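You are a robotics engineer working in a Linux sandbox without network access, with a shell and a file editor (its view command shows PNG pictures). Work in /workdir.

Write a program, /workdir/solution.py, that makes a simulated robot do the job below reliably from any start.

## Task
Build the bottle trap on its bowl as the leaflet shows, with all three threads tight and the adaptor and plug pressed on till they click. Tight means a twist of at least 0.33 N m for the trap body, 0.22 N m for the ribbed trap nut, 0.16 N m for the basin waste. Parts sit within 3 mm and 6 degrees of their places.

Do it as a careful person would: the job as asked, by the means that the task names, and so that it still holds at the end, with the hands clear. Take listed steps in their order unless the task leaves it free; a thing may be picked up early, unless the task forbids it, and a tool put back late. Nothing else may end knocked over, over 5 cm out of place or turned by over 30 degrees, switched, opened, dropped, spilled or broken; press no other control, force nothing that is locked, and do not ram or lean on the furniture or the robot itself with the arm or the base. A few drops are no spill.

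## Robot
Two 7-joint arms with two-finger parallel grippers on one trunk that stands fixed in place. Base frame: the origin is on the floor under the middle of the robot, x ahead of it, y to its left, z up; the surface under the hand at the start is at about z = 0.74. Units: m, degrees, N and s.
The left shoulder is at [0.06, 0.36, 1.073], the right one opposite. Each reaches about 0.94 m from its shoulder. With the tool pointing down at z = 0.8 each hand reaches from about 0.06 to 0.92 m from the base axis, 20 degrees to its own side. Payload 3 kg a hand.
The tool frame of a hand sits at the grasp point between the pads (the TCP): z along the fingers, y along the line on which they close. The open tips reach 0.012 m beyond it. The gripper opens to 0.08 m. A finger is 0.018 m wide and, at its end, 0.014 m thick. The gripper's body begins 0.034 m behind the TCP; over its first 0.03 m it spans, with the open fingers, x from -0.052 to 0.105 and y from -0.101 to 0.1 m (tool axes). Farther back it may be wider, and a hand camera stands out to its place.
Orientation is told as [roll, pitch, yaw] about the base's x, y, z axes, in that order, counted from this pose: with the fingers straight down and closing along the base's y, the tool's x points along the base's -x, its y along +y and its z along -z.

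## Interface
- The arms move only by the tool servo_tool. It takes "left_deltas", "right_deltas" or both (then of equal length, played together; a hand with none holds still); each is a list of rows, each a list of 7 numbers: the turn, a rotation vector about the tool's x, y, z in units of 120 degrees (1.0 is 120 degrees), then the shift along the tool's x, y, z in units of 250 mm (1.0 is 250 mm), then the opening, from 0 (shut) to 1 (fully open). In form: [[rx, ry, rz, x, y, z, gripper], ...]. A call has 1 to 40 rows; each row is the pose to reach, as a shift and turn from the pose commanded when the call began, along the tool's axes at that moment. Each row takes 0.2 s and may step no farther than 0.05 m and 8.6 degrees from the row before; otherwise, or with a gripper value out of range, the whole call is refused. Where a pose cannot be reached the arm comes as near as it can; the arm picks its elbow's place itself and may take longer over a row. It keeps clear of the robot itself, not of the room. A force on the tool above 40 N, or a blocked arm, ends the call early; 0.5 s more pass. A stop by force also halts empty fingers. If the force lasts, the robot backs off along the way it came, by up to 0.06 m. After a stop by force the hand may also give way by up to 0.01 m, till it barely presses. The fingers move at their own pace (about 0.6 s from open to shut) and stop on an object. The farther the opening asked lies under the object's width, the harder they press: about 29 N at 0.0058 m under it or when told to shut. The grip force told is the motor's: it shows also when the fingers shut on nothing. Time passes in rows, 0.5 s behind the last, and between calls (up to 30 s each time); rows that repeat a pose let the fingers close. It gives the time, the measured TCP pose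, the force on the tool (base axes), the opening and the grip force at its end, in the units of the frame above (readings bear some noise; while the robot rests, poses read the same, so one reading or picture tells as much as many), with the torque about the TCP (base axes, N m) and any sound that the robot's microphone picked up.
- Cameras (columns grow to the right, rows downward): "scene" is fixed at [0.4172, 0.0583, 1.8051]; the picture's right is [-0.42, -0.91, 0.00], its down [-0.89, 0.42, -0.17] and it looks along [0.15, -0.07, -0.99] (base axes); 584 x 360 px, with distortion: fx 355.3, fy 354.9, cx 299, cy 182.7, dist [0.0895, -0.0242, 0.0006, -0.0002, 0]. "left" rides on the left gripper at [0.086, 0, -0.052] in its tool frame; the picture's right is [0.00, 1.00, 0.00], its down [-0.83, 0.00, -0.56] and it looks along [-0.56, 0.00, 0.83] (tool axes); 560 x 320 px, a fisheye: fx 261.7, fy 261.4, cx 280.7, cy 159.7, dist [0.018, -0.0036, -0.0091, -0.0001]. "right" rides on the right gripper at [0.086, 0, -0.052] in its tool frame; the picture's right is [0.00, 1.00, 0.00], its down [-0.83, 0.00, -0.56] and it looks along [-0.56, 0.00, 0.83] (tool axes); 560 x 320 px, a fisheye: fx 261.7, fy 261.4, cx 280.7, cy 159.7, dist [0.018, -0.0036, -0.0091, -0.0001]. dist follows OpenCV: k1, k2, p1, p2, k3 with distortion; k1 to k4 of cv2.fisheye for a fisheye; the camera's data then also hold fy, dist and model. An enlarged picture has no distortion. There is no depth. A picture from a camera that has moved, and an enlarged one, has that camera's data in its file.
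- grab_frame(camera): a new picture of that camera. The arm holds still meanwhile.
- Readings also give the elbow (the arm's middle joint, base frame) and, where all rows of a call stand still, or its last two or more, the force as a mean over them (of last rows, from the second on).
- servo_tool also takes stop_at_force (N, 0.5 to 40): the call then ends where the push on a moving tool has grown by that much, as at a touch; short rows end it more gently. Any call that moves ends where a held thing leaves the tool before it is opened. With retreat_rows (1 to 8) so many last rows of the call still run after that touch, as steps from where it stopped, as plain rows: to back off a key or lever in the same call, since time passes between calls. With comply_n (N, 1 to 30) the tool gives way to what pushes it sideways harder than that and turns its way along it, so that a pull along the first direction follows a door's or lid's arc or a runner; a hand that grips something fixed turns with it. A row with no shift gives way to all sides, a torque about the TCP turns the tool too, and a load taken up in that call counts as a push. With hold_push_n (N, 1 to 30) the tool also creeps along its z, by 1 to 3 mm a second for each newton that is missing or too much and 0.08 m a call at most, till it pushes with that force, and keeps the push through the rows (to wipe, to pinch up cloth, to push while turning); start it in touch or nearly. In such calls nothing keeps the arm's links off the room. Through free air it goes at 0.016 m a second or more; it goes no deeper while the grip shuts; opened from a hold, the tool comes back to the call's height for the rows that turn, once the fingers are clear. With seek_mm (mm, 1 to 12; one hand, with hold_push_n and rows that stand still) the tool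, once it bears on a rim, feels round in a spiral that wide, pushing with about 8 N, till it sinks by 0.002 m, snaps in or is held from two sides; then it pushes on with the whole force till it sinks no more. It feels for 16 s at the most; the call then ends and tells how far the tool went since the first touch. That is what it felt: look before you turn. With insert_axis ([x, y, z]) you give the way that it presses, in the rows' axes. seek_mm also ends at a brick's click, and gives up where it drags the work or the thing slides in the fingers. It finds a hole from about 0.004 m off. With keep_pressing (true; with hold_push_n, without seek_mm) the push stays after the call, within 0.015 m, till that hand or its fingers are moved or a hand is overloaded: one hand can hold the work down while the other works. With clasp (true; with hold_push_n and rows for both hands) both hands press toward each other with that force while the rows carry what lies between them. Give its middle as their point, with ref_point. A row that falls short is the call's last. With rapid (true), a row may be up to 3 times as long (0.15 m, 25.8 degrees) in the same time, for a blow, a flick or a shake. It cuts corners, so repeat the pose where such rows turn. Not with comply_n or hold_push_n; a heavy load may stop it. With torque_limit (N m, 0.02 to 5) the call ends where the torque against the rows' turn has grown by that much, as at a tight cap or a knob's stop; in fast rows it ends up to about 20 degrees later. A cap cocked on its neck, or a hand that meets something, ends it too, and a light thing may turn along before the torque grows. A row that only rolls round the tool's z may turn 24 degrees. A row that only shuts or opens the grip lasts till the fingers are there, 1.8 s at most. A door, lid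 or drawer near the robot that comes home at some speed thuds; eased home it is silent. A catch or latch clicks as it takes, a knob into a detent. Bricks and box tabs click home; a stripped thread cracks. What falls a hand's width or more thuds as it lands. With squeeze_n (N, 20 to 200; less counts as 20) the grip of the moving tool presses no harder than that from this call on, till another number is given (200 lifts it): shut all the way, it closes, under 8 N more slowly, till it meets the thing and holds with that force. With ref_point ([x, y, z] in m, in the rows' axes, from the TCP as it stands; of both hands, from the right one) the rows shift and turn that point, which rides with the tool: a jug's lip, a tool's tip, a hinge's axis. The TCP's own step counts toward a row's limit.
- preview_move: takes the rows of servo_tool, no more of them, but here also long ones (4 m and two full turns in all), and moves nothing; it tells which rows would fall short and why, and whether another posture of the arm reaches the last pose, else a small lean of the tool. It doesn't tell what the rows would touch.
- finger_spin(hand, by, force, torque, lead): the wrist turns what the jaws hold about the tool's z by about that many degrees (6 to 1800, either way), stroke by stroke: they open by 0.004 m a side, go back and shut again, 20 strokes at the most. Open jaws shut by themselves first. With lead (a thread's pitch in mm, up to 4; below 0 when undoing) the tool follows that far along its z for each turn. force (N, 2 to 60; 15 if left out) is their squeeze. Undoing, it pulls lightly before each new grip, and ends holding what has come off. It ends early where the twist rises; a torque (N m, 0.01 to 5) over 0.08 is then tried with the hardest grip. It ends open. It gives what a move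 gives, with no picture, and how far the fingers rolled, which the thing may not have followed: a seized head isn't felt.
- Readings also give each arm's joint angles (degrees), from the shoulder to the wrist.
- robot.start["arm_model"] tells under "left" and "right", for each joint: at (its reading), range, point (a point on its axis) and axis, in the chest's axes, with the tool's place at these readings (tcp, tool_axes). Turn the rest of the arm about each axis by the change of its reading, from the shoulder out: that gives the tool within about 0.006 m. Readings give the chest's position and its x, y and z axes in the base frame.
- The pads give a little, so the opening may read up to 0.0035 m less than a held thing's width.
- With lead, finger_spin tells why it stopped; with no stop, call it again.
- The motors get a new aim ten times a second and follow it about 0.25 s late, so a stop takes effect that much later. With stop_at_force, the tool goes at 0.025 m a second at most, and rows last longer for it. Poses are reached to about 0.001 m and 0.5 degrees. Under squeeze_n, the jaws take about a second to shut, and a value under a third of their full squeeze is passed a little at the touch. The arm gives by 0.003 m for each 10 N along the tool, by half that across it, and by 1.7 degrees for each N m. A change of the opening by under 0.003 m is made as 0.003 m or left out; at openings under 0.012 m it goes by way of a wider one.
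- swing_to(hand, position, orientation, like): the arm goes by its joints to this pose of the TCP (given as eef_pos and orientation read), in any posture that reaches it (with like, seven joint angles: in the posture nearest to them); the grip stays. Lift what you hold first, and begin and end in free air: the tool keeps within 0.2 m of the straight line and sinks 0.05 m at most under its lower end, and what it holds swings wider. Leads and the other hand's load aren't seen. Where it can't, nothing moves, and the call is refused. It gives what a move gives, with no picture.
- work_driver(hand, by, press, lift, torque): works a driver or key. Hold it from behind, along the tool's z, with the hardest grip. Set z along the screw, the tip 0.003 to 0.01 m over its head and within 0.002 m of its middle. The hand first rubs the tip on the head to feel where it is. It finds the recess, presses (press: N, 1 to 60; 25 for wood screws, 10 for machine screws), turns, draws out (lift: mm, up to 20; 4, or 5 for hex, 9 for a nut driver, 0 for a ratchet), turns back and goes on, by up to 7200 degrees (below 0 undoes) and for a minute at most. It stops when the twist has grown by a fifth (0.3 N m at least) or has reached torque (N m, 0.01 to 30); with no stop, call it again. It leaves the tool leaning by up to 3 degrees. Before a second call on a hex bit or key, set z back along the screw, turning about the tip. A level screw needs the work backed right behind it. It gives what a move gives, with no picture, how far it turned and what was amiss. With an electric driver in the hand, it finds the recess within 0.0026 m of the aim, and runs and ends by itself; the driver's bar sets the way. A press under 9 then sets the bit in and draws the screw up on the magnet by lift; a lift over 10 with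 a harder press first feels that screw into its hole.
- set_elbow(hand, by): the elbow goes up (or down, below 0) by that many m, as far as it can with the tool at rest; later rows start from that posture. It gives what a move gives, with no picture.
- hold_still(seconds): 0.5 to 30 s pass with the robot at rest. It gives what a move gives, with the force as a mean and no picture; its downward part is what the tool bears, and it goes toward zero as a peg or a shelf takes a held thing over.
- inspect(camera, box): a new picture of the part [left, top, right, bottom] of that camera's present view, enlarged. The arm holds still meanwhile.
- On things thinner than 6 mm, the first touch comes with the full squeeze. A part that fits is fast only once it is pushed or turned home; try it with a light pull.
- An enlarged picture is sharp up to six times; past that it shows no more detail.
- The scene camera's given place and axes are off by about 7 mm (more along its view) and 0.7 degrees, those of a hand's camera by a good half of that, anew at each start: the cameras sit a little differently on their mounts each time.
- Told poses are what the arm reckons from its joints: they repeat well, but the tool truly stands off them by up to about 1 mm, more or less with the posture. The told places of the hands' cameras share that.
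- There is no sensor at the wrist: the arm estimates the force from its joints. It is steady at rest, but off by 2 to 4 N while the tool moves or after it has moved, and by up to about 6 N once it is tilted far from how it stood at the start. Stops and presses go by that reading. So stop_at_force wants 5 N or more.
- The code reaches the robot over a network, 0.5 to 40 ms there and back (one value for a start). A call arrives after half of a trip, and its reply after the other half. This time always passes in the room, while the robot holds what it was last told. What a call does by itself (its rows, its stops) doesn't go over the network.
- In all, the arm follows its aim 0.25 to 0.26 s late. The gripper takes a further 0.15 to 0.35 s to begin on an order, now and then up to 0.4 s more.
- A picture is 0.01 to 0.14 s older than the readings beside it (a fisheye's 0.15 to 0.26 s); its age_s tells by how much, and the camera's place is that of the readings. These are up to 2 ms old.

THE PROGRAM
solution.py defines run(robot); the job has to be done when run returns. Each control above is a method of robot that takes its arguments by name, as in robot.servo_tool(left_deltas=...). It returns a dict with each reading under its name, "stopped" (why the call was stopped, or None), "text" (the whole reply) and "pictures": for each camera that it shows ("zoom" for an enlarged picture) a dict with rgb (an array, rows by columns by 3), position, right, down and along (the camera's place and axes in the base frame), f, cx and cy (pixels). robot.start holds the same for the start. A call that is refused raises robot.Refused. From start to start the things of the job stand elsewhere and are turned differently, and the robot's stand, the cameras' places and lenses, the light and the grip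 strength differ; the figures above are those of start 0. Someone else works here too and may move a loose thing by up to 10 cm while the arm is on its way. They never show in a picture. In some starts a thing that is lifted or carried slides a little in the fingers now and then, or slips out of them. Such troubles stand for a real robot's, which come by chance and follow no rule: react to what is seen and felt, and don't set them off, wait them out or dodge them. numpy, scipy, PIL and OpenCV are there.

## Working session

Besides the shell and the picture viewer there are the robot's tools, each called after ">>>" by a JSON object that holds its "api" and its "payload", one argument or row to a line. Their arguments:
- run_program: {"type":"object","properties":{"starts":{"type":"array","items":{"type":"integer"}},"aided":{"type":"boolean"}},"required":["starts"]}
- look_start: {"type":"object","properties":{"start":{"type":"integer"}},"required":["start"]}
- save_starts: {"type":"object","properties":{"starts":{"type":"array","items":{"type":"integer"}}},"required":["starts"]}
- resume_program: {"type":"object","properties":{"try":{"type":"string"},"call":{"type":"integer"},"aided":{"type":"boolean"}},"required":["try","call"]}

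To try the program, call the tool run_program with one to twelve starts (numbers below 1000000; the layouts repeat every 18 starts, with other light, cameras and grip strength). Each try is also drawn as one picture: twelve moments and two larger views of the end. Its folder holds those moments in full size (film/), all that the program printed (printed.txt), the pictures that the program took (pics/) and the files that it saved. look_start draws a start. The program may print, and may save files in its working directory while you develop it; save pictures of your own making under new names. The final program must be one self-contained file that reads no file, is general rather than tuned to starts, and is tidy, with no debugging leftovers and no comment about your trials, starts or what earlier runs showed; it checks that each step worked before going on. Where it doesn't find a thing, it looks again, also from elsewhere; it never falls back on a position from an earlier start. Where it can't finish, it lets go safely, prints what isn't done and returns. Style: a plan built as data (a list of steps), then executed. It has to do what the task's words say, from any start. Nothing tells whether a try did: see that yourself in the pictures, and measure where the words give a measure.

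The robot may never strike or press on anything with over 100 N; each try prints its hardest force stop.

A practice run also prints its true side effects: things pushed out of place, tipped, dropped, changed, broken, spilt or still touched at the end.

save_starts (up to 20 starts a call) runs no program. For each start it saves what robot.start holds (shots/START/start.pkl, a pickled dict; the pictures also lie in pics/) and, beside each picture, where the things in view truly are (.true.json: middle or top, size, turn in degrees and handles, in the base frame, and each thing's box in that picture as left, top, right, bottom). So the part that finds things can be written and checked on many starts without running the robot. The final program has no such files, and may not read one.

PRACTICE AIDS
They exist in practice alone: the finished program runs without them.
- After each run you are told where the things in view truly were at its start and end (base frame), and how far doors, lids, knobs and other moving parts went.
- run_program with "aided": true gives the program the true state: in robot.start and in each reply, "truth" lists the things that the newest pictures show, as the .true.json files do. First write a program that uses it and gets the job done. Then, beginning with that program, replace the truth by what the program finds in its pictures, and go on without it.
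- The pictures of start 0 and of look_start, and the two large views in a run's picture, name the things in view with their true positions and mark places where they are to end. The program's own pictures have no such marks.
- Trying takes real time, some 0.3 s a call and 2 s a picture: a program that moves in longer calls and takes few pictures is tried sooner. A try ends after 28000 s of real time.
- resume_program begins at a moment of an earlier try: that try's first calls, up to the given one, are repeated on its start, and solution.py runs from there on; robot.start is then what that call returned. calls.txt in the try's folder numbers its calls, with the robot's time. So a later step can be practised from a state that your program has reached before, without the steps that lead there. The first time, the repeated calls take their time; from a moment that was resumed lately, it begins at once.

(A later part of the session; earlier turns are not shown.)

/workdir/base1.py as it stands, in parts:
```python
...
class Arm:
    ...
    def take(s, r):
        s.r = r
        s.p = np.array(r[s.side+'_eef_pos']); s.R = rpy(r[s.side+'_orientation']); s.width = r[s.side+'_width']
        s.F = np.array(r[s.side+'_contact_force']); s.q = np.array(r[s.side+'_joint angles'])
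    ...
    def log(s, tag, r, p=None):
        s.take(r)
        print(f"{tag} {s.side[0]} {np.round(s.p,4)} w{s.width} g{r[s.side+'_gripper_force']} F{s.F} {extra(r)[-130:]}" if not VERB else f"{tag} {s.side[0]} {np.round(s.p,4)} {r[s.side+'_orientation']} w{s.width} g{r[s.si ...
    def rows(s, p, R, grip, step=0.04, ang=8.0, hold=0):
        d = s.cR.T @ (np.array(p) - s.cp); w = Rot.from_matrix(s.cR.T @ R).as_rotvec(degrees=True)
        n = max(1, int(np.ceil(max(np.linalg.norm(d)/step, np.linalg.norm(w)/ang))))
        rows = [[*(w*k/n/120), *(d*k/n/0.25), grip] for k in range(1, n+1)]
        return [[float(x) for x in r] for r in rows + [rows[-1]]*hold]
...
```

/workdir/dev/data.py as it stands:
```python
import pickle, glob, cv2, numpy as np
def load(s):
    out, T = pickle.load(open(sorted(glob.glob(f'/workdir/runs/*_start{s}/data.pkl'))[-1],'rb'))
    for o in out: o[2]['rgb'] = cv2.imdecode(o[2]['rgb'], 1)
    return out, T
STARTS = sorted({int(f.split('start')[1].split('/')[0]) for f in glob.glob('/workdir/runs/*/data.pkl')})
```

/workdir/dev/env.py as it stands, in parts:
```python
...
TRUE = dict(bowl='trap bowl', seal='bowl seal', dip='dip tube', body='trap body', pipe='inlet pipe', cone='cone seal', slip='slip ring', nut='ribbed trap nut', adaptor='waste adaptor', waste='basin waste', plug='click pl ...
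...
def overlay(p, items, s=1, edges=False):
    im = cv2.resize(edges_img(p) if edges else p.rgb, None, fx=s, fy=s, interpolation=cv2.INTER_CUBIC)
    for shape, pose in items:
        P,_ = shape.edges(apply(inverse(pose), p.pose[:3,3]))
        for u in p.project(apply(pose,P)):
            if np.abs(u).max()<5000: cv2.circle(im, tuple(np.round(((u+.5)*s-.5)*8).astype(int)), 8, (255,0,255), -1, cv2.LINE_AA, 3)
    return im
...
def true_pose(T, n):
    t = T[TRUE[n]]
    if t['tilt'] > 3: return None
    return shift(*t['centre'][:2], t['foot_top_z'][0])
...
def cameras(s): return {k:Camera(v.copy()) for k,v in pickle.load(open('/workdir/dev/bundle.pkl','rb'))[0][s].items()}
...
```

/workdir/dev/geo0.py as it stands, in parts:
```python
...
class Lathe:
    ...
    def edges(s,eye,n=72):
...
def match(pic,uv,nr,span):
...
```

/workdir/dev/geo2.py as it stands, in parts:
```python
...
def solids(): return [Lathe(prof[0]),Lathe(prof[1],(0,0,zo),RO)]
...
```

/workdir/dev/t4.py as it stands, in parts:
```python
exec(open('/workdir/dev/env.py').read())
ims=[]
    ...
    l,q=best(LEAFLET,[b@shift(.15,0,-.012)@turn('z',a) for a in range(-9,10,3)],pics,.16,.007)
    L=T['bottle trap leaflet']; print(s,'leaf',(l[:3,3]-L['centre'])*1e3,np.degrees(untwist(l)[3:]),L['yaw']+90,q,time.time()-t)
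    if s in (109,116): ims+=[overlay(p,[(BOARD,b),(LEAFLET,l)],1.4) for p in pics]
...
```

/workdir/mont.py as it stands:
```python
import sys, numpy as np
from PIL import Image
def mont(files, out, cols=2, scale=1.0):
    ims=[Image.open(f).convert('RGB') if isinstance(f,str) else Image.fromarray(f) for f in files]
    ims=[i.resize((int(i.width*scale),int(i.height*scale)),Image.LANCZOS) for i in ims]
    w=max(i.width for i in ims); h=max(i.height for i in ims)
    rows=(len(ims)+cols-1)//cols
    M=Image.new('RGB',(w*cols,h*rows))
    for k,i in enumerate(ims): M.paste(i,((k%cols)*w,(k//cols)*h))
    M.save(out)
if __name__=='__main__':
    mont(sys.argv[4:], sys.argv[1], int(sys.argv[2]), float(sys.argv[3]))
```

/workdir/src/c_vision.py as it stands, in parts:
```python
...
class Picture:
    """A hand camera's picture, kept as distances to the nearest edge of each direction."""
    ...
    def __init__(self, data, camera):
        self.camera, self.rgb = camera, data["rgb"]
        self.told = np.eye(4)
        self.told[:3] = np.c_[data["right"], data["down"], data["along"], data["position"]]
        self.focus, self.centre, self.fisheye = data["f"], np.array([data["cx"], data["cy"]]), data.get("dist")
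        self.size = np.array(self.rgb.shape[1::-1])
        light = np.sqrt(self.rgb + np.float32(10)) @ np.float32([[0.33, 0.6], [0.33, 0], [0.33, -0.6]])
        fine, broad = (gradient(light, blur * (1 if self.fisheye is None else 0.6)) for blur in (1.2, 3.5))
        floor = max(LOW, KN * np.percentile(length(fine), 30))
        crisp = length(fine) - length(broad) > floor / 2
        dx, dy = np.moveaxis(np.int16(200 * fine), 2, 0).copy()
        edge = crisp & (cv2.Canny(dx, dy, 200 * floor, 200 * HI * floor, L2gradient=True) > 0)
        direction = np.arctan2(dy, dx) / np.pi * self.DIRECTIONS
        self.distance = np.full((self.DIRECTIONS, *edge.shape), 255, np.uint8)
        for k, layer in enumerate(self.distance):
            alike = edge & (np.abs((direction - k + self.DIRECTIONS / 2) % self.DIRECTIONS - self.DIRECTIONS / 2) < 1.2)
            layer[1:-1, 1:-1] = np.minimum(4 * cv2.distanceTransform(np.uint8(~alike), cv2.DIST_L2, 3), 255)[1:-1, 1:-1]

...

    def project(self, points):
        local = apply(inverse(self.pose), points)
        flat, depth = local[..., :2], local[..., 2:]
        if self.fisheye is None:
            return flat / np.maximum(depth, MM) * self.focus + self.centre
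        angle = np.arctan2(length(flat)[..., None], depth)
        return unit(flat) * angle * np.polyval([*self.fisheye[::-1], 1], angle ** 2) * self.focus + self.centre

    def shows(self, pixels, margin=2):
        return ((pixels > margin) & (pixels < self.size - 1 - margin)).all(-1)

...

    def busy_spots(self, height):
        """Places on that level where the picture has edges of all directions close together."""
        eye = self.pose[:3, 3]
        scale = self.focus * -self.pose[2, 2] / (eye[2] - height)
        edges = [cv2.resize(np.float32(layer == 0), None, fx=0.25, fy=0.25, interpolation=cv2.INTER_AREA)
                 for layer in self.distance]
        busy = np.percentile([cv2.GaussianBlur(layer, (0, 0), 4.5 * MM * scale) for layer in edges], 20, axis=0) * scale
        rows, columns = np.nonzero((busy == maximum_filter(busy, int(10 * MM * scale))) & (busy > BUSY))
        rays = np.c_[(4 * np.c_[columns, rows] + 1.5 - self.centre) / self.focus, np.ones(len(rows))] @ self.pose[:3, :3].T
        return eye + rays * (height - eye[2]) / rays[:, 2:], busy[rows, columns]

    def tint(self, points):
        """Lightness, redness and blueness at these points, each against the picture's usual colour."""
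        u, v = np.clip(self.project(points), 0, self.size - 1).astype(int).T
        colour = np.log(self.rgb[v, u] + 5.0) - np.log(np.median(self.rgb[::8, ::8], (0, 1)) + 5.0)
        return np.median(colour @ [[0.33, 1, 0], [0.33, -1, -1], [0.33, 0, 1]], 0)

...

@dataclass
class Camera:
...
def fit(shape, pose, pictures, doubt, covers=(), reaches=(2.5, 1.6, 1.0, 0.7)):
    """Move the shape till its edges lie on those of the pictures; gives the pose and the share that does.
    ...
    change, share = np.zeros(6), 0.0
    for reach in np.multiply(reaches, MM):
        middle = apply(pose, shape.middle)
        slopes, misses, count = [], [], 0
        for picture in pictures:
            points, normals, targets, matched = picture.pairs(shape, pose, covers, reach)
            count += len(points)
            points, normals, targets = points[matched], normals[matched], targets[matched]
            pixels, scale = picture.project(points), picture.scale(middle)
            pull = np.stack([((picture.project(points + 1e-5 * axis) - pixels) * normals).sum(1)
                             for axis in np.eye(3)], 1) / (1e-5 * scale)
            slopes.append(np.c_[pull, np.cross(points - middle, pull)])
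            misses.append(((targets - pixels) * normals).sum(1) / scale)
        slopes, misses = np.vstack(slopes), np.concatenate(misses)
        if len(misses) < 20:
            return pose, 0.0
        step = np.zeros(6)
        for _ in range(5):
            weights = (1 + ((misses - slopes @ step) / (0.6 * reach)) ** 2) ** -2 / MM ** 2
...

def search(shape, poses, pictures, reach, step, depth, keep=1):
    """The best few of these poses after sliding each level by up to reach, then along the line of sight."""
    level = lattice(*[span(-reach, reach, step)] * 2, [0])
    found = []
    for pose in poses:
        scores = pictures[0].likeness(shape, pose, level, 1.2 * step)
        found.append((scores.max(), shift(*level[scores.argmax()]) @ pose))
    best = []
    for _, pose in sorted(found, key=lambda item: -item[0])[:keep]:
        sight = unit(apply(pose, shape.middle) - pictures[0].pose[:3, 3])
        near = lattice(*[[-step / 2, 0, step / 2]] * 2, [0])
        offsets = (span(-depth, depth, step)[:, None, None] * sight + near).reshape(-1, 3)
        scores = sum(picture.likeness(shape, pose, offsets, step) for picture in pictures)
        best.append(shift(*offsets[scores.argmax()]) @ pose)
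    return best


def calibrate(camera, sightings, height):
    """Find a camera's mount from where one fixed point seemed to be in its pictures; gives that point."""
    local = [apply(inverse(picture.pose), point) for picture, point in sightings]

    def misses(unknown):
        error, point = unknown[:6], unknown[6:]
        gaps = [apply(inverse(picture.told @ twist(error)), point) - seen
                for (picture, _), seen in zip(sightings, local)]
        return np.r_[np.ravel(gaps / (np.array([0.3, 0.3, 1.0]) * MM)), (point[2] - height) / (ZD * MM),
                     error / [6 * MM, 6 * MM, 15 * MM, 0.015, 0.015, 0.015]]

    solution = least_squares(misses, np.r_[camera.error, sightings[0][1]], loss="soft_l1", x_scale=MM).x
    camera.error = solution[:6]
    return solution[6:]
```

```bash
cd /workdir; python3 - <<'E'
s=open('/workdir/src/c_vision.py').read()
a=s.index("    def busy_spots"); b=s.index("    def tint")
s=s[:a]+s[b:]
a=s.index("    def project("); b=s.index("    def shows(")
s=s[:a]+'''    def project(self, points, offsets=None):
        """Columns and rows of these points; with offsets, one set for each."""
        pose = self.pose
        local = np.float32(pose[:3, :3].T @ (np.atleast_2d(points) - pose[:3, 3]).T)
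        if offsets is not None:
            local = local[:, None] + np.float32(offsets @ pose[:3, :3]).T[..., None]
        if self.fisheye is None:
            gain = self.focus / np.maximum(local[2], MM)
        else:
            aside = np.hypot(local[0], local[1]) + 1e-9
            angle = np.arctan2(aside, local[2])
            gain = self.focus * angle * np.polyval([*self.fisheye[::-1], 1], angle ** 2) / aside
        return local[0] * gain + self.centre[0], local[1] * gain + self.centre[1]

    def pixels(self, points):
        return np.stack(self.project(points), -1)

    def read(self, layers, u, v, layer=0):
        """The values of a stack of layers at these columns and rows."""
        u, v = (np.clip(x + 0.5, 0, size - 1).astype(np.int32) for x, size in zip((u, v), self.size))
        return layers.take((layer * self.size[1] + v) * self.size[0] + u)

'''+s[b:]
a=s.index("    def shows("); b=s.index("@dataclass")
s=s[:a]+'''    def shows(self, points, margin=0.0):
        pixels, margin = self.pixels(points), 2 + margin * self.scale(points)[..., None]
        return ((pixels > margin) & (pixels < np.subtract(self.size, 1) - margin)).all(-1)

    def scale(self, points):
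        """Pixels to a metre at these points."""
        return self.focus / length(points - self.pose[:3, 3])

    def normals(self, points, directions):
        """The picture's directions across these edges, and the layers that hold such edges."""
        normals = unit(self.pixels(points + 0.2 * MM * directions) - self.pixels(points))[:, ::-1] * (1, -1)
        angles = np.arctan2(normals[:, 1], normals[:, 0])
        return normals, np.int32(np.round(angles / np.pi * self.DIRECTIONS) % self.DIRECTIONS)

    def likeness(self, shape, pose, offsets, slack):
        """For each offset of the pose, the share of the shape's edges that the picture has too."""
        points, directions = shape.sketch(apply(inverse(pose), self.pose[:3, 3]))
        points, directions = apply(pose, points), directions @ pose[:3, :3].T
        gaps = self.read(self.distance, *self.project(points, offsets), self.normals(points, directions)[1])
        limit = min(250, int(4 + 4 * slack * self.scale(pose[:3, 3])))
        return 1 - np.minimum(gaps, limit).mean(1) / limit

    def tint(self, points):
        """Lightness, redness and blueness at these points, each against the picture's usual colour."""
        u, v = np.clip(self.pixels(points), 0, np.subtract(self.size, 1)).round().astype(int).T
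        colour = np.log(self.rgb[v, u] + 5.0) - np.log(np.median(self.rgb[::8, ::8], (0, 1)) + 5.0)
        return np.median(colour @ [[0.33, 1, 0], [0.33, -1, -1], [0.33, 0, 1]], 0)

    def pairs(self, shape, pose, covers, reach):
        """The shape's edge points in view, their normals, and the nearest edge pixel across each."""
        eye = self.pose[:3, 3]
        points, directions = shape.edges(apply(inverse(pose), eye))
        points, directions = apply(pose, points), directions @ pose[:3, :3].T
        seen = self.shows(points)
        for other, place in covers:
            seen[seen] = ~other.hides(apply(inverse(place), points[seen]), apply(inverse(place), eye))
        points, (normals, layers) = points[seen], self.normals(points[seen], directions[seen])
        steps = np.arange(0, 1.5 + reach * self.scale(pose[:3, 3]), 0.5)
        probes = np.round(self.pixels(points)[:, None] + normals[:, None] * np.c_[steps, -steps].reshape(-1, 1))
        hits = self.read(self.distance, probes[..., 0], probes[..., 1], layers[:, None]) == 0
        return points, normals, probes[np.arange(len(points)), hits.argmax(1)], hits.any(1)


'''+s[b:]
s=s.replace('''self.focus, self.centre, self.fisheye = data["f"], np.array([data["cx"], data["cy"]]), data.get("dist")
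        self.size = np.array(self.rgb.shape[1::-1])''','''self.focus, self.centre, self.fisheye = float(data["f"]), (float(data["cx"]), float(data["cy"])), data.get("dist")
        self.size = self.rgb.shape[1::-1]''')
s=s.replace('''pixels, scale = picture.project(points), picture.scale(middle)
            pull = np.stack([((picture.project(points + 1e-5 * axis) - pixels) * normals).sum(1)
                             for axis in np.eye(3)], 1) / (1e-5 * scale)''','''pixels, scale = picture.pixels(points), picture.scale(middle)
            pull = np.stack([((picture.pixels(points + 0.2 * MM * axis) - pixels) * normals).sum(1)
                             for axis in np.eye(3)], 1) / (0.2 * MM * scale)''')
a=s.index("def search("); b=s.index("def calibrate(")
s=s[:a]+'''def slide(shape, poses, picture, reach, step):
    """Each pose slid level, by up to reach, to where it best matches the picture, with that match."""
    level = lattice(*[span(-reach, reach, step)] * 2, [0])
    scores = [picture.likeness(shape, pose, level, step) for pose in poses]
    return [(score.max(), shift(*level[score.argmax()]) @ pose, picture) for score, pose in zip(scores, poses)]


def sound(shape, pose, picture, pictures, depth, step):
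    """The pose moved along one picture's line of sight to where it best matches all of them."""
    sight = unit(apply(pose, shape.middle) - picture.pose[:3, 3])
    near = lattice(*[[-step / 2, 0, step / 2]] * 2, [0])
    offsets = (span(-depth, depth, step)[:, None, None] * sight + near).reshape(-1, 3)
    scores = sum(other.likeness(shape, pose, offsets, step) for other in pictures)
    return shift(*offsets[scores.argmax()]) @ pose


def best_of(matches, count):
    return sorted(matches, key=lambda match: -match[0])[:count]


def hunt(shape, poses, pictures, places, reach, count):
    """Poses of the shape round these places that all pictures bear out, each with its share, the best first."""
    matches = []
    for place in places:
        views = sorted((p for p in pictures if p.shows(place, 0.03)), key=lambda p: -p.scale(place) * (1 + p.shows(place, reach + 0.03)))
        for picture in views[:2]:
            matches += best_of(slide(shape, [shift(*place) @ pose for pose in poses], picture, reach, 3 * MM), 3)
    found = []
    for _, pose, picture in best_of(matches, count):
        views = [p for p in pictures if p.shows(apply(pose, shape.middle), 0.02) or p is picture]
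        pose = sound(shape, pose, picture, views, 20 * MM, 2 * MM)
        pose, share = fit(shape, pose, views, (8, 8, 8, 10, 10, 10), reaches=(4, 3, 2, 1.5, 1.2, 1.2))
        found.append((share, pose, views))
    return best_of(found, count)


def find_leaflet(pictures, board):
    """The leaflet's pose behind the board: where its sheet is the palest against what lies round it."""
    sheet = apply(LEAFLET.solids[0].place, lattice([0], span(-0.2, 0.2, 0.04), span(0.005, 0.15, 0.03)))
    sheet = sheet[(sheet[:, 2] < 0.01) | (np.abs(sheet[:, 1]) > 0.19)]
    around = sheet + np.where(sheet[:, 2:] < 0.01, [-0.015, 0, 0], np.sign(sheet) * [0, 0.02, 0])
    offsets = lattice(span(0.11, 0.3, 0.005), span(-0.3, 0.3, 0.005), [-0.012])
    matches = []
    for bearing in range(-9, 10, 3):
        pose = board @ turn("z", bearing)
        score = sum(sign * picture.read(np.log(picture.rgb[..., 2] + 20.0), *picture.project(apply(pose, points), offsets)).mean(1)
                    for picture in pictures for sign, points in ((1, sheet), (-1, around)))
        matches.append((score.max() / len(pictures), shift(*offsets[score.argmax()]) @ pose))
    return best_of(matches, 1)[0]


'''+s[b:]
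open('/workdir/src/c_vision.py','w').write(s)
s=open('/workdir/dev/env.py').read()
s=s.replace("for u in p.project(apply(pose,P))","for u in p.pixels(apply(pose,P))")
s+='''
def search(shape, poses, pictures, reach, step, depth, keep=1):
    return [sound(shape,p,pictures[0],pictures,depth,step) for _,p,_ in best_of(slide(shape,poses,pictures[0],reach,step),keep)]
'''
open('/workdir/dev/env.py','w').write(s)
E
cat > dev/t7.py <<'E'
exec(open('/workdir/dev/env.py').read())
for s in STARTS:
    o,T=load(s); cams=cameras(s); b=true_pose(T,'bowl'); t=time.time()
    q,l=find_leaflet([Picture(x[2],cams[x[1]]) for x in o if x[0]=='wide'],b); L=T['bottle trap leaflet']
    print(s,'leaf',(l[:3,3]-L['centre'])*1e3,np.degrees(untwist(l)[5]),L['yaw']+90,q,time.time()-t)
    pics=[Picture(x[2],cams[x[1]]) for x in o if x[0]=='tile']
    places=apply(b,lattice(span(-.2,.13,.09),span(-.48,.48,.09),[0]))
    for n,tn in TRUE.items():
        S=SHAPES[n]; t=time.time(); c=np.array(T[tn]['centre'])
        poses=[p for p in S.resting([]) if (tilt(p)<1 if n!='body' else 80<tilt(p)<100)] if T[tn]['tilt']<3 or n=='body' else S.resting([20,160])
        F=hunt(S,poses,pics,places,.045,8); ok=[length(apply(p,S.middle)-c)<(.02 if n=='body' else .005) for _,p,_ in F]
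        k=ok.index(True) if any(ok) else None; w=[f for f,g in zip(F,ok) if not g]
        tint=lambda f: np.median([v.tint(apply(f[1],S.skin)) for v in f[2]],0)
        print(f"  {n:8s}{time.time()-t:4.1f}s", 'MISS' if k is None else f"{F[k][0]:.2f} n{len(F[k][2])} tilt{tilt(F[k][1]):.0f}/{T[tn]['tilt']} {tint(F[k])}", ' wrong:', f"{w[0][0]:.2f} n{len(w[0][2])} {tint(w[0])} "+min(TRUE,key=lambda m:length(apply(w[0][1],S.middle)-T[TRUE[m]]['centre']))+' %.0f'%(1e3*min(length(apply(w[0][1],S.middle)-T[TRUE[m]]['centre']) for m in TRUE)) if w else '')
E
python3 dev/t7.py
```

```text
109 leaf [-103.    2. -133.] 0.0 -1.0 0.7710440399701155 0.1998598575592041
  bowl     0.5s 0.59 n4 tilt1/0 [ 0.24 -0.12  0.19]  wrong: 
  seal     0.4s 0.54 n4 tilt0/0 [-0.91 -0.03  0.1 ]  wrong: 0.54 n2 [-0.09 -0.06  0.1 ] plug 16
  dip      0.5s 0.80 n2 tilt1/0 [-0.1  -0.12  0.21]  wrong: 0.37 n2 [-0.8  -0.06  0.16] adaptor 7
  body     8.2s 0.50 n5 tilt92/92 [ 0.43 -0.13  0.21]  wrong: 0.22 n2 [ 0.58 -0.14  0.22] body 149
  pipe     0.3s 0.64 n4 tilt0/0 [ 0.38 -0.15  0.22]  wrong: 0.28 n2 [ 0.58 -0.12  0.19] bowl 181
  cone     0.3s 0.74 n4 tilt1/0 [-0.22 -0.45  0.69]  wrong: 0.53 n4 [-0.37  0.66 -0.  ] slip 2
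  slip     0.3s 0.53 n4 tilt1/0 [-0.36  0.69 -0.  ]  wrong: 0.70 n4 [-0.21 -0.47  0.69] cone 4
  nut      0.4s 0.66 n4 tilt0/0 [ 0.33 -0.11  0.18]  wrong: 0.50 n2 [-0.72 -0.08  0.2 ] adaptor 9
  adaptor  0.5s 0.70 n2 tilt2/0 [-0.73 -0.07  0.18]  wrong: 0.38 n4 [ 0.24 -0.12  0.19] bowl 10
  waste    0.5s 0.49 n4 tilt0/0 [-0.06 -0.09  0.15]  wrong: 0.32 n2 [-0.59 -0.05  0.15] adaptor 7
  plug     0.4s 0.78 n2 tilt0/0 [ 0.12 -0.11  0.24]  wrong: 0.50 n4 [ 0.16 -0.11  0.18] bowl 9
111 leaf [ -99.   -9. -133.] 3.0000000000000004 2.0 0.6349976927452117 0.20189571380615234
  bowl     0.5s 0.57 n4 tilt1/0 [-0.05 -0.09  0.17]  wrong: 
  seal     0.4s 0.80 n4 tilt2/0 [-0.94 -0.02  0.12]  wrong: 0.43 n3 [-0.23 -0.07  0.14] plug 9
  dip      8.5s MISS  wrong: 0.28 n4 [-0.27 -0.05  0.1 ] nut 12
  body     5.2s MISS  wrong: 0.23 n2 [ 0.44 -0.11  0.21] adaptor 123
  pipe     0.3s 0.85 n2 tilt0/0 [ 0.12 -0.11  0.2 ]  wrong: 0.45 n2 [ 0.09 -0.11  0.2 ] pipe 14
  cone     0.4s 0.72 n4 tilt1/0 [-0.23 -0.42  0.64]  wrong: 0.62 n4 [-0.32  0.7   0.04] slip 3
  slip     0.4s 0.60 n4 tilt1/0 [-0.32  0.7   0.04]  wrong: 0.71 n4 [-0.22 -0.42  0.64] cone 1
  nut      0.4s 0.65 n4 tilt0/0 [ 0.38 -0.13  0.22]  wrong: 0.32 n4 [-0.91 -0.09  0.22] adaptor 8
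  adaptor  0.6s 0.43 n4 tilt0/0 [-0.95 -0.09  0.21]  wrong: 0.35 n4 [-0.03 -0.1   0.18] bowl 9
  waste    0.5s 0.71 n3 tilt0/0 [-0.16 -0.08  0.18]  wrong: 0.30 n4 [-0.03 -0.1   0.18] bowl 7
  plug     0.4s 0.74 n3 tilt1/0 [ 0.2  -0.11  0.24]  wrong: 0.64 n4 [ 0.03  0.04 -0.06] seal 12
112 leaf [ -97.    0. -133.] 0.0 0.0 0.6405256477697678 0.19394350051879883
  bowl     0.5s 0.61 n4 tilt1/0 [ 0.16 -0.1   0.19]  wrong: 0.62 n4 [ 0.16 -0.1   0.19] bowl 5
  seal     0.4s 0.55 n4 tilt2/0 [-0.87 -0.02  0.09]  wrong: 0.35 n4 [-0.73 -0.08  0.2 ] adaptor 12
  dip      0.5s 0.80 n2 tilt1/0 [-0.17 -0.11  0.22]  wrong: 0.35 n3 [-0.76 -0.1   0.24] adaptor 2
  body     5.5s 0.50 n4 tilt90/92 [ 0.37 -0.11  0.23]  wrong: 0.20 n2 [ 0.54 -0.12  0.2 ] slip 124
  pipe     0.4s 0.62 n4 tilt1/0 [ 0.27 -0.14  0.22]  wrong: 0.43 n1 [-0.66 -0.08  0.17] adaptor 52
  cone     0.4s 0.74 n4 tilt1/0 [-0.24 -0.42  0.68]  wrong: 0.50 n4 [-0.29  0.62  0.03] slip 4
  slip     0.3s 0.49 n4 tilt4/0 [-0.29  0.68  0.03]  wrong: 0.70 n4 [-0.22 -0.41  0.68] cone 4
  nut      5.9s MISS  wrong: 0.57 n3 [-0.68 -0.11  0.26] adaptor 10
  adaptor  0.5s 0.67 n3 tilt1/0 [-0.77 -0.11  0.26]  wrong: 0.41 n4 [ 0.16 -0.1   0.19] bowl 11
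  waste    0.5s 0.51 n4 tilt1/0 [-0.05 -0.09  0.17]  wrong: 0.28 n4 [ 0.13 -0.1   0.19] bowl 3
  plug     0.4s MISS  wrong: 0.57 n3 [ 0.05 -0.11  0.24] plug 5
115 leaf [ -99.    5. -133.] 0.0 1.0 0.48776306920027634 0.20261430740356445
  bowl     0.6s 0.62 n4 tilt0/0 [ 0.03 -0.08  0.16]  wrong: 
  seal     0.4s 0.52 n4 tilt4/0 [-0.83 -0.02  0.09]  wrong: 0.33 n4 [-0.17 -0.03  0.1 ] bowl 17
  dip      0.7s 0.48 n6 tilt1/0 [-0.37 -0.1   0.2 ]  wrong: 0.26 n4 [-1.01 -0.07  0.19] adaptor 14
  body     5.6s 0.51 n4 tilt92/92 [ 0.32 -0.1   0.2 ]  wrong: 0.21 n3 [ 0.27 -0.08  0.15] dip 96
  pipe     0.4s 0.60 n4 tilt0/0 [ 0.05 -0.09  0.17]  wrong: 0.22 n2 [-0.05  0.    0.02] cone 37
  cone     0.4s 0.87 n4 tilt1/0 [-0.23 -0.42  0.62]  wrong: 0.59 n4 [-0.29  0.73  0.02] slip 4
  slip     0.4s 0.62 n4 tilt3/0 [-0.29  0.73  0.03]  wrong: 0.85 n4 [-0.22 -0.42  0.62] cone 1
  nut      6.3s 0.83 n2 tilt28/28 [ 0.24 -0.08  0.17]  wrong: 0.50 n4 [-0.91 -0.08  0.21] adaptor 7
  adaptor  0.6s 0.64 n4 tilt0/0 [-0.97 -0.07  0.2 ]  wrong: 0.38 n4 [ 0.02 -0.08  0.17] bowl 7
  waste    0.6s 0.46 n4 tilt1/0 [-0.07 -0.07  0.18]  wrong: 0.30 n4 [ 0.03 -0.08  0.16] bowl 7
  plug     0.4s 0.47 n3 tilt2/0 [ 0.23 -0.09  0.26]  wrong: 0.55 n4 [ 0.03 -0.08  0.16] bowl 7
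116 leaf [-102.   -1. -133.] 3.0000000000000004 3.0 0.7201232693523583 0.21160078048706055
  bowl     0.6s 0.59 n4 tilt1/0 [ 0.23 -0.08  0.16]  wrong: 
  seal     0.4s 0.65 n4 tilt1/0 [-0.95 -0.03  0.11]  wrong: 0.39 n2 [-0.73 -0.07  0.16] adaptor 4
  dip      0.5s 0.70 n2 tilt0/0 [-0.1  -0.11  0.22]  wrong: 0.41 n2 [-1.09 -0.11  0.26] adaptor 5
  body     6.0s 0.59 n4 tilt91/92 [ 0.38 -0.1   0.21]  wrong: 0.21 n3 [ 0.56 -0.07  0.16] slip 114
  pipe     0.4s 0.83 n4 tilt0/0 [ 0.33 -0.08  0.16]  wrong: 0.47 n4 [ 0.3  -0.08  0.16] pipe 13
  cone     0.4s 0.78 n4 tilt2/0 [-0.23 -0.41  0.67]  wrong: 0.59 n4 [-0.34  0.75  0.02] slip 4
  slip     0.4s 0.61 n4 tilt3/0 [-0.35  0.75  0.03]  wrong: 0.78 n4 [-0.22 -0.42  0.66] cone 3
  nut      0.5s 0.69 n4 tilt0/0 [ 0.36 -0.09  0.16]  wrong: 0.54 n2 [-0.84 -0.11  0.27] adaptor 12
  adaptor  0.6s 0.69 n2 tilt1/0 [-0.96 -0.11  0.26]  wrong: 0.39 n4 [ 0.21 -0.09  0.16] bowl 8
  waste    0.5s 0.59 n2 tilt2/0 [ 0.22 -0.12  0.25]  wrong: 0.28 n2 [-0.89 -0.1   0.23] adaptor 7
  plug     0.5s 0.50 n5 tilt1/0 [ 0.02 -0.08  0.18]  wrong: 0.53 n3 [ 0.09  0.06 -0.09] seal 12
121 leaf [ -96.   -3. -133.] 3.0000000000000004 2.0 0.5809791721070345 0.20086336135864258
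  bowl     0.6s 0.62 n4 tilt1/0 [ 0.08 -0.09  0.2 ]  wrong: 
  seal     0.4s 0.64 n4 tilt1/0 [-0.82 -0.03  0.12]  wrong: 0.32 n5 [-0.08 -0.05  0.14] plug 8
  dip      0.5s 0.52 n5 tilt1/0 [-0.28 -0.1   0.23]  wrong: 0.30 n3 [-0.21 -0.08  0.19] nut 7
  body     5.4s 0.54 n4 tilt91/92 [ 0.35 -0.1   0.24]  wrong: 0.22 n3 [ 0.35 -0.09  0.22] slip 129
  pipe     0.4s 0.70 n4 tilt0/0 [ 0.13 -0.12  0.24]  wrong: 0.26 n2 [ 0.46 -0.1   0.22] adaptor 118
  cone     0.4s 0.78 n4 tilt2/0 [-0.24 -0.39  0.67]  wrong: 0.54 n4 [-0.34  0.75  0.02] slip 2
  slip     0.4s 0.57 n4 tilt3/0 [-0.34  0.74  0.02]  wrong: 0.76 n4 [-0.22 -0.4   0.67] cone 2
  nut      0.5s 0.82 n3 tilt0/0 [ 0.44 -0.11  0.21]  wrong: 0.37 n4 [-0.94 -0.08  0.22] adaptor 12
  adaptor  0.6s 0.64 n4 tilt0/0 [-1.   -0.08  0.22]  wrong: 0.38 n3 [ 0.21 -0.1   0.2 ] nut 9
  waste    0.6s 0.51 n3 tilt0/0 [-0.11 -0.09  0.18]  wrong: 0.29 n4 [ 0.06 -0.09  0.2 ] bowl 5
  plug     0.4s 0.46 n4 tilt0/0 [ 0.12 -0.08  0.2 ]  wrong: 0.49 n4 [ 0.07 -0.09  0.19] bowl 8
```

```bash
cd /workdir; ls runs/016_start0 runs/024_start0; head -c 1500 runs/016_start0/calls.txt; echo; cat m1.py | head -120
```

```text
runs/016_start0:
calls.txt
film
film.png
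pics
printed.txt
solution.py

runs/024_start0:
calls.txt
film
film.png
pics
printed.txt
solution.py
1 1.9 s servo_tool
2 3.0 s servo_tool
3 4.5 s servo_tool
4 5.4 s servo_tool
5 6.9 s servo_tool
6 7.9 s servo_tool
7 9.4 s servo_tool
8 10.7 s servo_tool
9 12.7 s servo_tool
10 13.8 s servo_tool
11 15.3 s servo_tool
12 17.2 s servo_tool
13 18.2 s servo_tool
14 18.2 s inspect
15 20.0 s servo_tool
16 20.0 s inspect
17 21.8 s servo_tool
18 21.8 s inspect
19 22.5 s servo_tool
20 22.5 s inspect
21 24.8 s servo_tool
22 24.9 s preview_move
23 24.9 s preview_move

import pickle
from mont import mont
P=pickle.load(open('runs/004_start0/pics.pkl','rb'))
mont([p[2]['rgb'] for p in P[:6]],'view/a.png',3,1)
mont([p[2]['rgb'] for p in P[6:14]],'view/b.png',4,.9)
mont([p[2]['rgb'] for p in P[14:]],'view/c.png',4,.9)
```

```bash
cd /workdir; cut -c1-170 runs/016_start0/printed.txt | head -40; echo; cut -c1-220 runs/024_start0/printed.txt | tail -32
```

```text
mv l [0.5734 0.2502 0.8495] w0.066 g0.0 F[0.6 0.2 0.5] 
mv l [0.5732 0.2496 0.7701] w0.066 g0.0 F[-0.3  0.5 -0.6] 
grip l [0.573  0.2497 0.7702] w0.0547 g8.8 F[-0.8  0.6 -0.3] 
path l [0.5731 0.246  0.7726] w0.0541 g6.6 F[ 0.1  0.6 -0.3] 
mv l [0.5731 0.246  0.7726] w0.066 g0.0 F[ 0.1  0.9 -0.6] 
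   TRUE bowl seal [0.573, 0.247, 0.763] yaw -90.0 tilt 9 [0.756, 0.769]
mv l [0.5734 0.246  0.7982] w0.066 g0.0 F[-0.1  0.1 -0.2] 
mv l [0.5728 0.2717 0.7953] w0.014 g0.1 F[-1.5 -0.8  0.2] 
mv l [0.5733 0.2712 0.7785] w0.014 g0.0 F[-0.7 -0.2 -0.2] 
grip l [0.5733 0.2712 0.7783] w0.0039 g17.5 F[-0.5  0.3  0.5] 
mv l [0.573  0.2711 0.8776] w0.0039 g17.6 F[-1.1  0.3 -1.2] 
   TRUE bowl seal [0.573, 0.246, 0.866] yaw -90.0 tilt 2 [0.863, 0.869]
mv r [ 0.5001 -0.3004  1.0002] w0.08 g0.0 F[ 0.8 -0.6 -0.1] 
mv l [0.6833 0.0249 0.8799] w0.0039 g17.7 F[-0.3  0.6 -0.4] 
mv l [0.6836 0.0245 0.8262] w0.0039 g17.8 F[0.4 0.6 0.5] 
   TRUE bowl seal [0.683, 0.0, 0.814] yaw -90.0 tilt 2 [0.811, 0.817]
mv l [0.6835 0.0246 0.8167] w0.0039 g17.9 F[-0.5  0.2  0.9] stopped in row 6 (left hand): TOUCH
   TRUE bowl seal [0.683, 0.0, 0.805] yaw -90.0 tilt 2 [0.802, 0.807]
   TRUE bowl seal [0.683, 0.0, 0.805] yaw -90.0 tilt 2 [0.802, 0.807]
mv l [0.6835 0.0246 0.8166] w0.012 g0.0 F[-0.4  0.3  0.7] 
   TRUE bowl seal [0.683, 0.0, 0.794] yaw -90.0 tilt 0 [0.792, 0.796]
   TRUE bowl seal [0.683, 0.0, 0.794] yaw -90.0 tilt 0 [0.792, 0.796]
mv l [0.6832 0.0251 0.8463] w0.012 g0.1 F[-0.4  0.  -0.8] 
   TRUE bowl seal [0.683, 0.0, 0.794] yaw -90.0 tilt 0 [0.792, 0.796]
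mv l [0.5495 0.2999 0.9496] w0.012 g0.1 F[-0.7 -0.7 -1.3] 
0.17297792434692383 {'stopped': None, 'text': 'every row is in reach', 'every row is in reach': '', 'pictures': {}}
0.24280452728271484 {'stopped': None, 'text': 'every row is in reach', 'every row is in reach': '', 'pictures': {}}
{'at': [22.1, -2.82, 4.6, 131.64, 0.32, 51.19, 26.51], 'range': [[-164.0, 164.0], [-99.0, 99.0], [-164.0, 164.0], [6.0, 174.0], [-164.0, 164.0], [-33.0, 179.0], [-209.0, 

   TRUE basin waste [0.683, 0.0, 0.937] yaw -57.0 tilt 0 [0.913, 0.962]
220.88090634346008 [-0.18, -0.22, -0.17] [1.6, -0.8, -4.3]
spin r [0.6828 0.002  0.965 ] [-0.2, 0.2, 68.4] w0.0718 g0.0 F[ 3.1  0.9 -2.3] T[-0.1, 0.27, -0.13] t436.7 fingers rolled: 22.0 | strokes: 2 | stopped: the twist at the wrist rose to the torque asked for
   TRUE inlet pipe [0.683, 0.0, 0.865] yaw -76.0 tilt 0 [0.821, 0.909]
   TRUE waste adaptor [0.683, 0.0, 0.909] yaw 135.0 tilt 0 [0.891, 0.927]
   TRUE basin waste [0.683, 0.0, 0.937] yaw -90.0 tilt 0 [0.913, 0.961]
257.87588119506836 [-0.26, -0.31, -0.01] [2.2, -0.3, -5.0]
mv r [0.683  0.0014 1.0252] [-0.2, 0.2, 68.4] w0.0718 g0.0 F[ 0.9  0.2 -1.7] T[-0.06, 0.12, -0.1] t437.6 
swing r [ 0.4999 -0.3002  1.0498] [0.3, -0.1, 0.0] w0.0718 g0.1 F[ 0.8 -0.3 -1.2] T[0.02, 0.05, -0.06] t440.1 
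   like [  8. -16.   0. 140.   0.  57.   8.] got [  5.8 -16.5   1.8 139.9   0.9  56.5   7. ] 5.6
mv l [ 0.683  -0.0001  0.9004] [179.2, -85.0, 92.8] w0.0596 g0.1 F[ 1.9 -1.5 -4.4] T[-0.18, -0.02, -0.22] t441.4 
mv l [0.6798 0.0797 0.8939] [178.8, -85.0, 93.2] w0.0596 g0.0 F[ 1.6 -2.4 -4.1] T[-0.05, -0.22, -0.21] t442.6 
mv l [0.6803 0.1099 1.0129] [-179.7, -85.2, 91.8] w0.0596 g0.1 F[ 2.1 -1.  -4.4] T[-0.13, -0.38, -0.35] t443.9 
swing l [0.5508 0.3823 0.9507] [0.2, 0.1, 0.1] w0.0596 g0.1 F[ 0.5  0.5 -0.9] T[-0.09, -0.17, -0.15] t447.8 
   like [ -3.   1.   0. 138.  -0.  42.  -3.] got [  4.1   0.6  -6.6 137.5  -0.2  42.   -2.3] 2.3
mv l [0.5515 0.3834 0.9506] [0.2, 0.1, 0.1] w0.0697 g0.0 F[ 0.3  0.3 -0.6] T[-0.13, -0.19, -0.02] t448.7 
mv l [0.5509 0.3828 0.7877] [0.2, 0.2, 0.1] w0.0697 g0.1 F[ 0.   1.4 -0.5] T[-0.04, -0.06, 0.12] t450.2 
mv l [0.5508 0.3829 0.7879] [0.2, 0.1, 0.1] w0.0508 g28.9 F[-0.5  0.1 -1.1] T[0.07, -0.32, 0.13] t452.4 
mv l [0.5509 0.3839 1.0402] [0.2, 0.2, 0.1] w0.0508 g28.6 F[ 0.3  0.6 -1.2] T[0.02, -0.13, -0.18] t454.4 
mv l [0.6828 0.0005 1.0394] [0.2, 0.2, 0.1] w0.0508 g29.0 F[ 0.5  0.  -1.6] T[-0.03, 0.03, -0.06] t457.1 
mv l [ 0.6829 -0.0003  0.9998] [0.1, 0.1, 0.1] w0.0508 g29.6 F[ 0.7  0.3 -0.3] T[0.05, -0.02, 0.15] t458.0 
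mv l [ 0.6834 -0.0001  0.973 ] [0.2, 0.2, 0.1] w0.0508 g28.8 F[ 0.2 -0.2  0.3] T[0.18, -0.15, 0.14] t462.1 stopped in row 18 (left hand): TOUCH
   TRUE click plug [0.684, 0.0, 0.954] yaw 106.0 tilt 0 [0.937, 0.971]
mv l [ 0.6843 -0.0007  0.9726] [0.0, -0.4, 0.1] w0.0508 g28.3 F[-0.7  0.9 14.1] T[0.15, -0.09, 0.02] t465.6 
   TRUE click plug [0.685, -0.001, 0.954] yaw 106.0 tilt 0 [0.936, 0.971]
mv l [ 0.6847 -0.001   0.9721] [0.0, -0.4, 0.1] w0.0506 g28.8 F[-3.1  3.  28.8] T[0.34, -0.09, 0.03] t469.1 heard: snap
   TRUE click plug [0.685, -0.001, 0.953] yaw 106.0 tilt 0 [0.936, 0.97]
mv l [ 0.6851 -0.001   0.9727] [0.0, -0.2, 0.2] w0.0697 g0.0 F[ 0.1 -0.9 -0.4] T[0.07, -0.02, -0.14] t471.8 
mv l [0.6815 0.0008 1.0111] [0.1, -0.2, 0.2] w0.0697 g0.0 F[ 0.3  0.1 -0.3] T[0.03, -0.14, 0.02] t472.7 
   TRUE basin waste [0.684, 0.0, 0.936] yaw -90.0 tilt 0 [0.912, 0.96]
   TRUE click plug [0.684, 0.0, 0.953] yaw 106.0 tilt 0 [0.936, 0.97]
334.53798484802246
```

```bash
cd /workdir; sed -n '/^def run/,$p' runs/016_start0/solution.py | head -22 | cut -c1-230; sed -n '/^def run/,$p' runs/018_start0/solution.py | grep -n -i -A4 "cone" | head -16 | cut -c1-230;  sed -n '/^def run/,$p' runs/019_start0/solution.py | cut -c1-230 | head -40; grep -h "^spin" runs/01[89]*/printed.txt runs/02[0-4]*/printed.txt | cut -c1-300
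```

```text
def run(robot):
    L = Arm(robot, 'left'); A = L; n = 'bowl seal'; B = Arm(robot, 'right')
    s = np.array([0.573,0.25])
    A.move(at(s,.85), D, w=.066)
    A.move(at(s,.770), D)
    A.move(w=.053, hold=2, tag='grip')
    piv = at(s-[0,.0257], .761); R = Rx(6) @ D; p = piv + Rx(6) @ (A.cp - piv)
    path(A, [(p,R,.053),(p-[0,.003,0],R,.053)])
    truth(A.move(w=.066, hold=2), n)
    r = A.move(A.cp+[0,0,.025], D); t = find(r, n)
    g = np.array(t['centre'][:2]) + [0,.0243]
    A.move(at(g,.795), D, w=.014)
    A.move(at(g,.778), D, step=.005)
    A.move(w=0, hold=2, tag='grip', squeeze_n=20)
    truth(A.move(A.cp+[0,0,.1]), n)
    B.move([.5,-.3,1.0], D)
    g = BOWL[:2]+[0,.0248]
    A.move(at(g,.88), D)
    A.move(at(g,.825), D)
    truth(shot(A, at(BOWL,.805)), n)
    truth(A.move(at(g,.808), D, step=.002, stop_at_force=5), n)
    truth(shot(A, at(BOWL,.805)), n)
def run(robot):
    global VERB
    A = Arm(robot, 'left'); B = Arm(robot, 'right')
    B.move(at(BOWL,.95)); B.move([.55,-.3,.95], D)
    n = 'inlet pipe'; s = [.672,.113]
    A.move(at(s,.92), Rz(-90)@D, w=.05); A.move(at(s,.829)); A.move(w=0, hold=2, squeeze_n=20)
    A.move(at(s,.97)); A.move(at(BOWL,.97)); A.move(at(BOWL,.955))
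    truth(A.move(at(BOWL,.885), step=.004, stop_at_force=6), n)
    truth(A.move(w=.05, hold=2), n); A.move(at(BOWL,.96)); shot(A, at(BOWL,.88), .05); A.move([.55,.3,.95], D)
    n = 'cone seal'; s = np.array([.573,-.15]); g = s - [0,.0166]
    B.move(at(g,.87), D, w=.014); B.move(at(g,.782)); B.move(at(g,.770), step=.002, stop_at_force=5)
    B.move(w=0, hold=2, squeeze_n=20); truth(B.move(at(g,.95)), n)
    g = BOWL[:2] - [0,.0166]
    B.move(at(g,.95)); B.move(at(g,.93)); shot(B, at(BOWL,.91), .04)
    truth(B.move(at(g,.912), step=.002, stop_at_force=5), n); shot(B, at(BOWL,.9), .04)
    truth(B.move(w=.012, hold=3), n); B.move(at(g,.95)); truth(shot(B, at(BOWL,.89), .04), n)
    B.move([.55,-.3,.95], D)
    n = 'slip ring'; s = [.743,.15]
    A.move(at(s,.87), D, w=.052); A.move(at(s,.769)); A.move(w=0, hold=2, squeeze_n=20)
    A.move(at(s,.95)); A.move(at(BOWL,.95)); A.move(at(BOWL,.92))
    truth(A.move(at(BOWL,.875), step=.003, stop_at_force=5), n, 'cone seal'); shot(A, at(BOWL,.88), .04)
    truth(A.move(w=.052, hold=2), n, 'cone seal'); A.move(at(BOWL,.95)); shot(A, at(BOWL,.88), .04); A.move([.55,.3,.95], D)
    n = 'ribbed trap nut'; s = [.769,-.125]
    B.move(at(s,.87), D, w=.066); B.move(at(s,.772)); B.move(w=0, hold=2, squeeze_n=20)
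    B.move(at(s,.96)); B.move(at(BOWL,.96)); B.move(at(BOWL,.935))
    truth(B.move(at(BOWL,.88), step=.003, stop_at_force=6), n, 'slip ring', 'cone seal'); shot(B, at(BOWL,.88), .04)
    VERB = True
    truth(B.spin(by=1500, force=15, torque=.30, lead=2.5), n, 'slip ring', 'cone seal', 'inlet pipe', 'trap body')
    B.move(at(BOWL,.95)); shot(B, at(BOWL,.88), .04)
spin r [0.6818 0.0008 0.8758] [0.2, 0.0, -0.1] w0.0605 g0.0 F[ 3.4  0.  -0.8] T[0.04, 0.37, -0.06] t81.1 fingers rolled: 180.0 | strokes: 3
spin r [ 0.6823 -0.0001  0.8713] [0.2, -0.2, -51.5] w0.0603 g0.1 F[ 2.  -1.  -0.5] T[0.22, 0.32, -0.05] t145.9 fingers rolled: 770.0 | strokes: 7 | stopped: the twist at the wrist rose to the torque asked for
spin r [0.6816 0.0003 0.8828] [0.1, 0.0, 38.6] w0.0729 g0.1 F[0.9 1.  0.6] T[0.02, 0.29, -0.15] t291.7 fingers rolled: 913.0 | strokes: 7 | stopped: the twist at the wrist rose to the torque asked for
spin l [0.6825 0.0015 0.9674] [-0.2, 0.3, 119.8] w0.0722 g0.1 F[0.5 0.7 0. ] T[-0.19, 0.01, -0.03] t396.3 fingers rolled: 1140.0 | strokes: 7
spin r [0.6827 0.     0.884 ] [0.1, -0.1, -11.3] w0.0729 g0.0 F[ 1.3 -0.2  0. ] T[0.13, 0.04, -0.02] t308.3 fingers rolled: 2.0 | strokes: 2 | stopped: the twist at the wrist rose to the torque asked for
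spin r [0.6829 0.0002 0.9051] [0.2, 0.0, -29.9] w0.0483 g0.0 F[ 1.  0. -2.] T[0.06, 0.17, 0.05] t315.8 fingers rolled: 30.0 | strokes: 1
spin r [0.6824 0.0002 0.8837] [0.1, 0.1, -22.4] w0.0736 g0.2 F[ 1.   2.1 -2.3] T[-0.12, 0.04, -0.04] t330.9 fingers rolled: 17.0 | strokes: 2 | stopped: the twist at the wrist rose to the torque asked for
spin r [ 0.6824 -0.0004  0.883 ] [0.1, -0.3, -25.0] w0.0736 g0.0 F[-0.3  0.4 -1.5] T[0.1, 0.07, -0.12] t349.4 fingers rolled: 60.0 | strokes: 2
spin r [ 0.683  -0.0002  0.9052] [-0.2, 0.1, -29.9] w0.0485 g0.1 F[ 0.6  0.8 -0.2] T[-0.17, 0.08, -0.07] t357.4 fingers rolled: 30.0 | strokes: 1
spin r [0.6831 0.0002 0.8829] [0.2, 0.1, -60.3] w0.0738 g0.1 F[ 3.1  0.6 -1.6] T[0.0, 0.37, -0.09] t368.5 fingers rolled: 60.0 | strokes: 1
spin r [ 0.6827 -0.0001  0.8824] [0.0, 0.2, -59.8] w0.0729 g0.0 F[ 2.3  0.6 -1.2] T[0.08, 0.24, -0.02] t380.1 fingers rolled: 60.0 | strokes: 1
spin r [0.6824 0.0006 0.8827] [-0.1, -0.4, -60.1] w0.0729 g0.2 F[ 0.1 -0.6 -1.1] T[0.12, 0.14, -0.14] t391.5 fingers rolled: 60.0 | strokes: 1
spin r [0.6822 0.0015 0.9657] [-0.1, 0.2, -80.2] w0.0718 g0.0 F[ 1.4 -1.   0.4] T[0.21, 0.06, -0.03] t414.8 fingers rolled: 1040.0 | strokes: 7
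spin r [0.6828 0.002  0.965 ] [-0.2, 0.2, 68.4] w0.0718 g0.0 F[ 3.1  0.9 -2.3] T[-0.1, 0.27, -0.13] t436.7 fingers rolled: 22.0 | strokes: 2 | stopped: the twist at the wrist rose to the torque asked for
```

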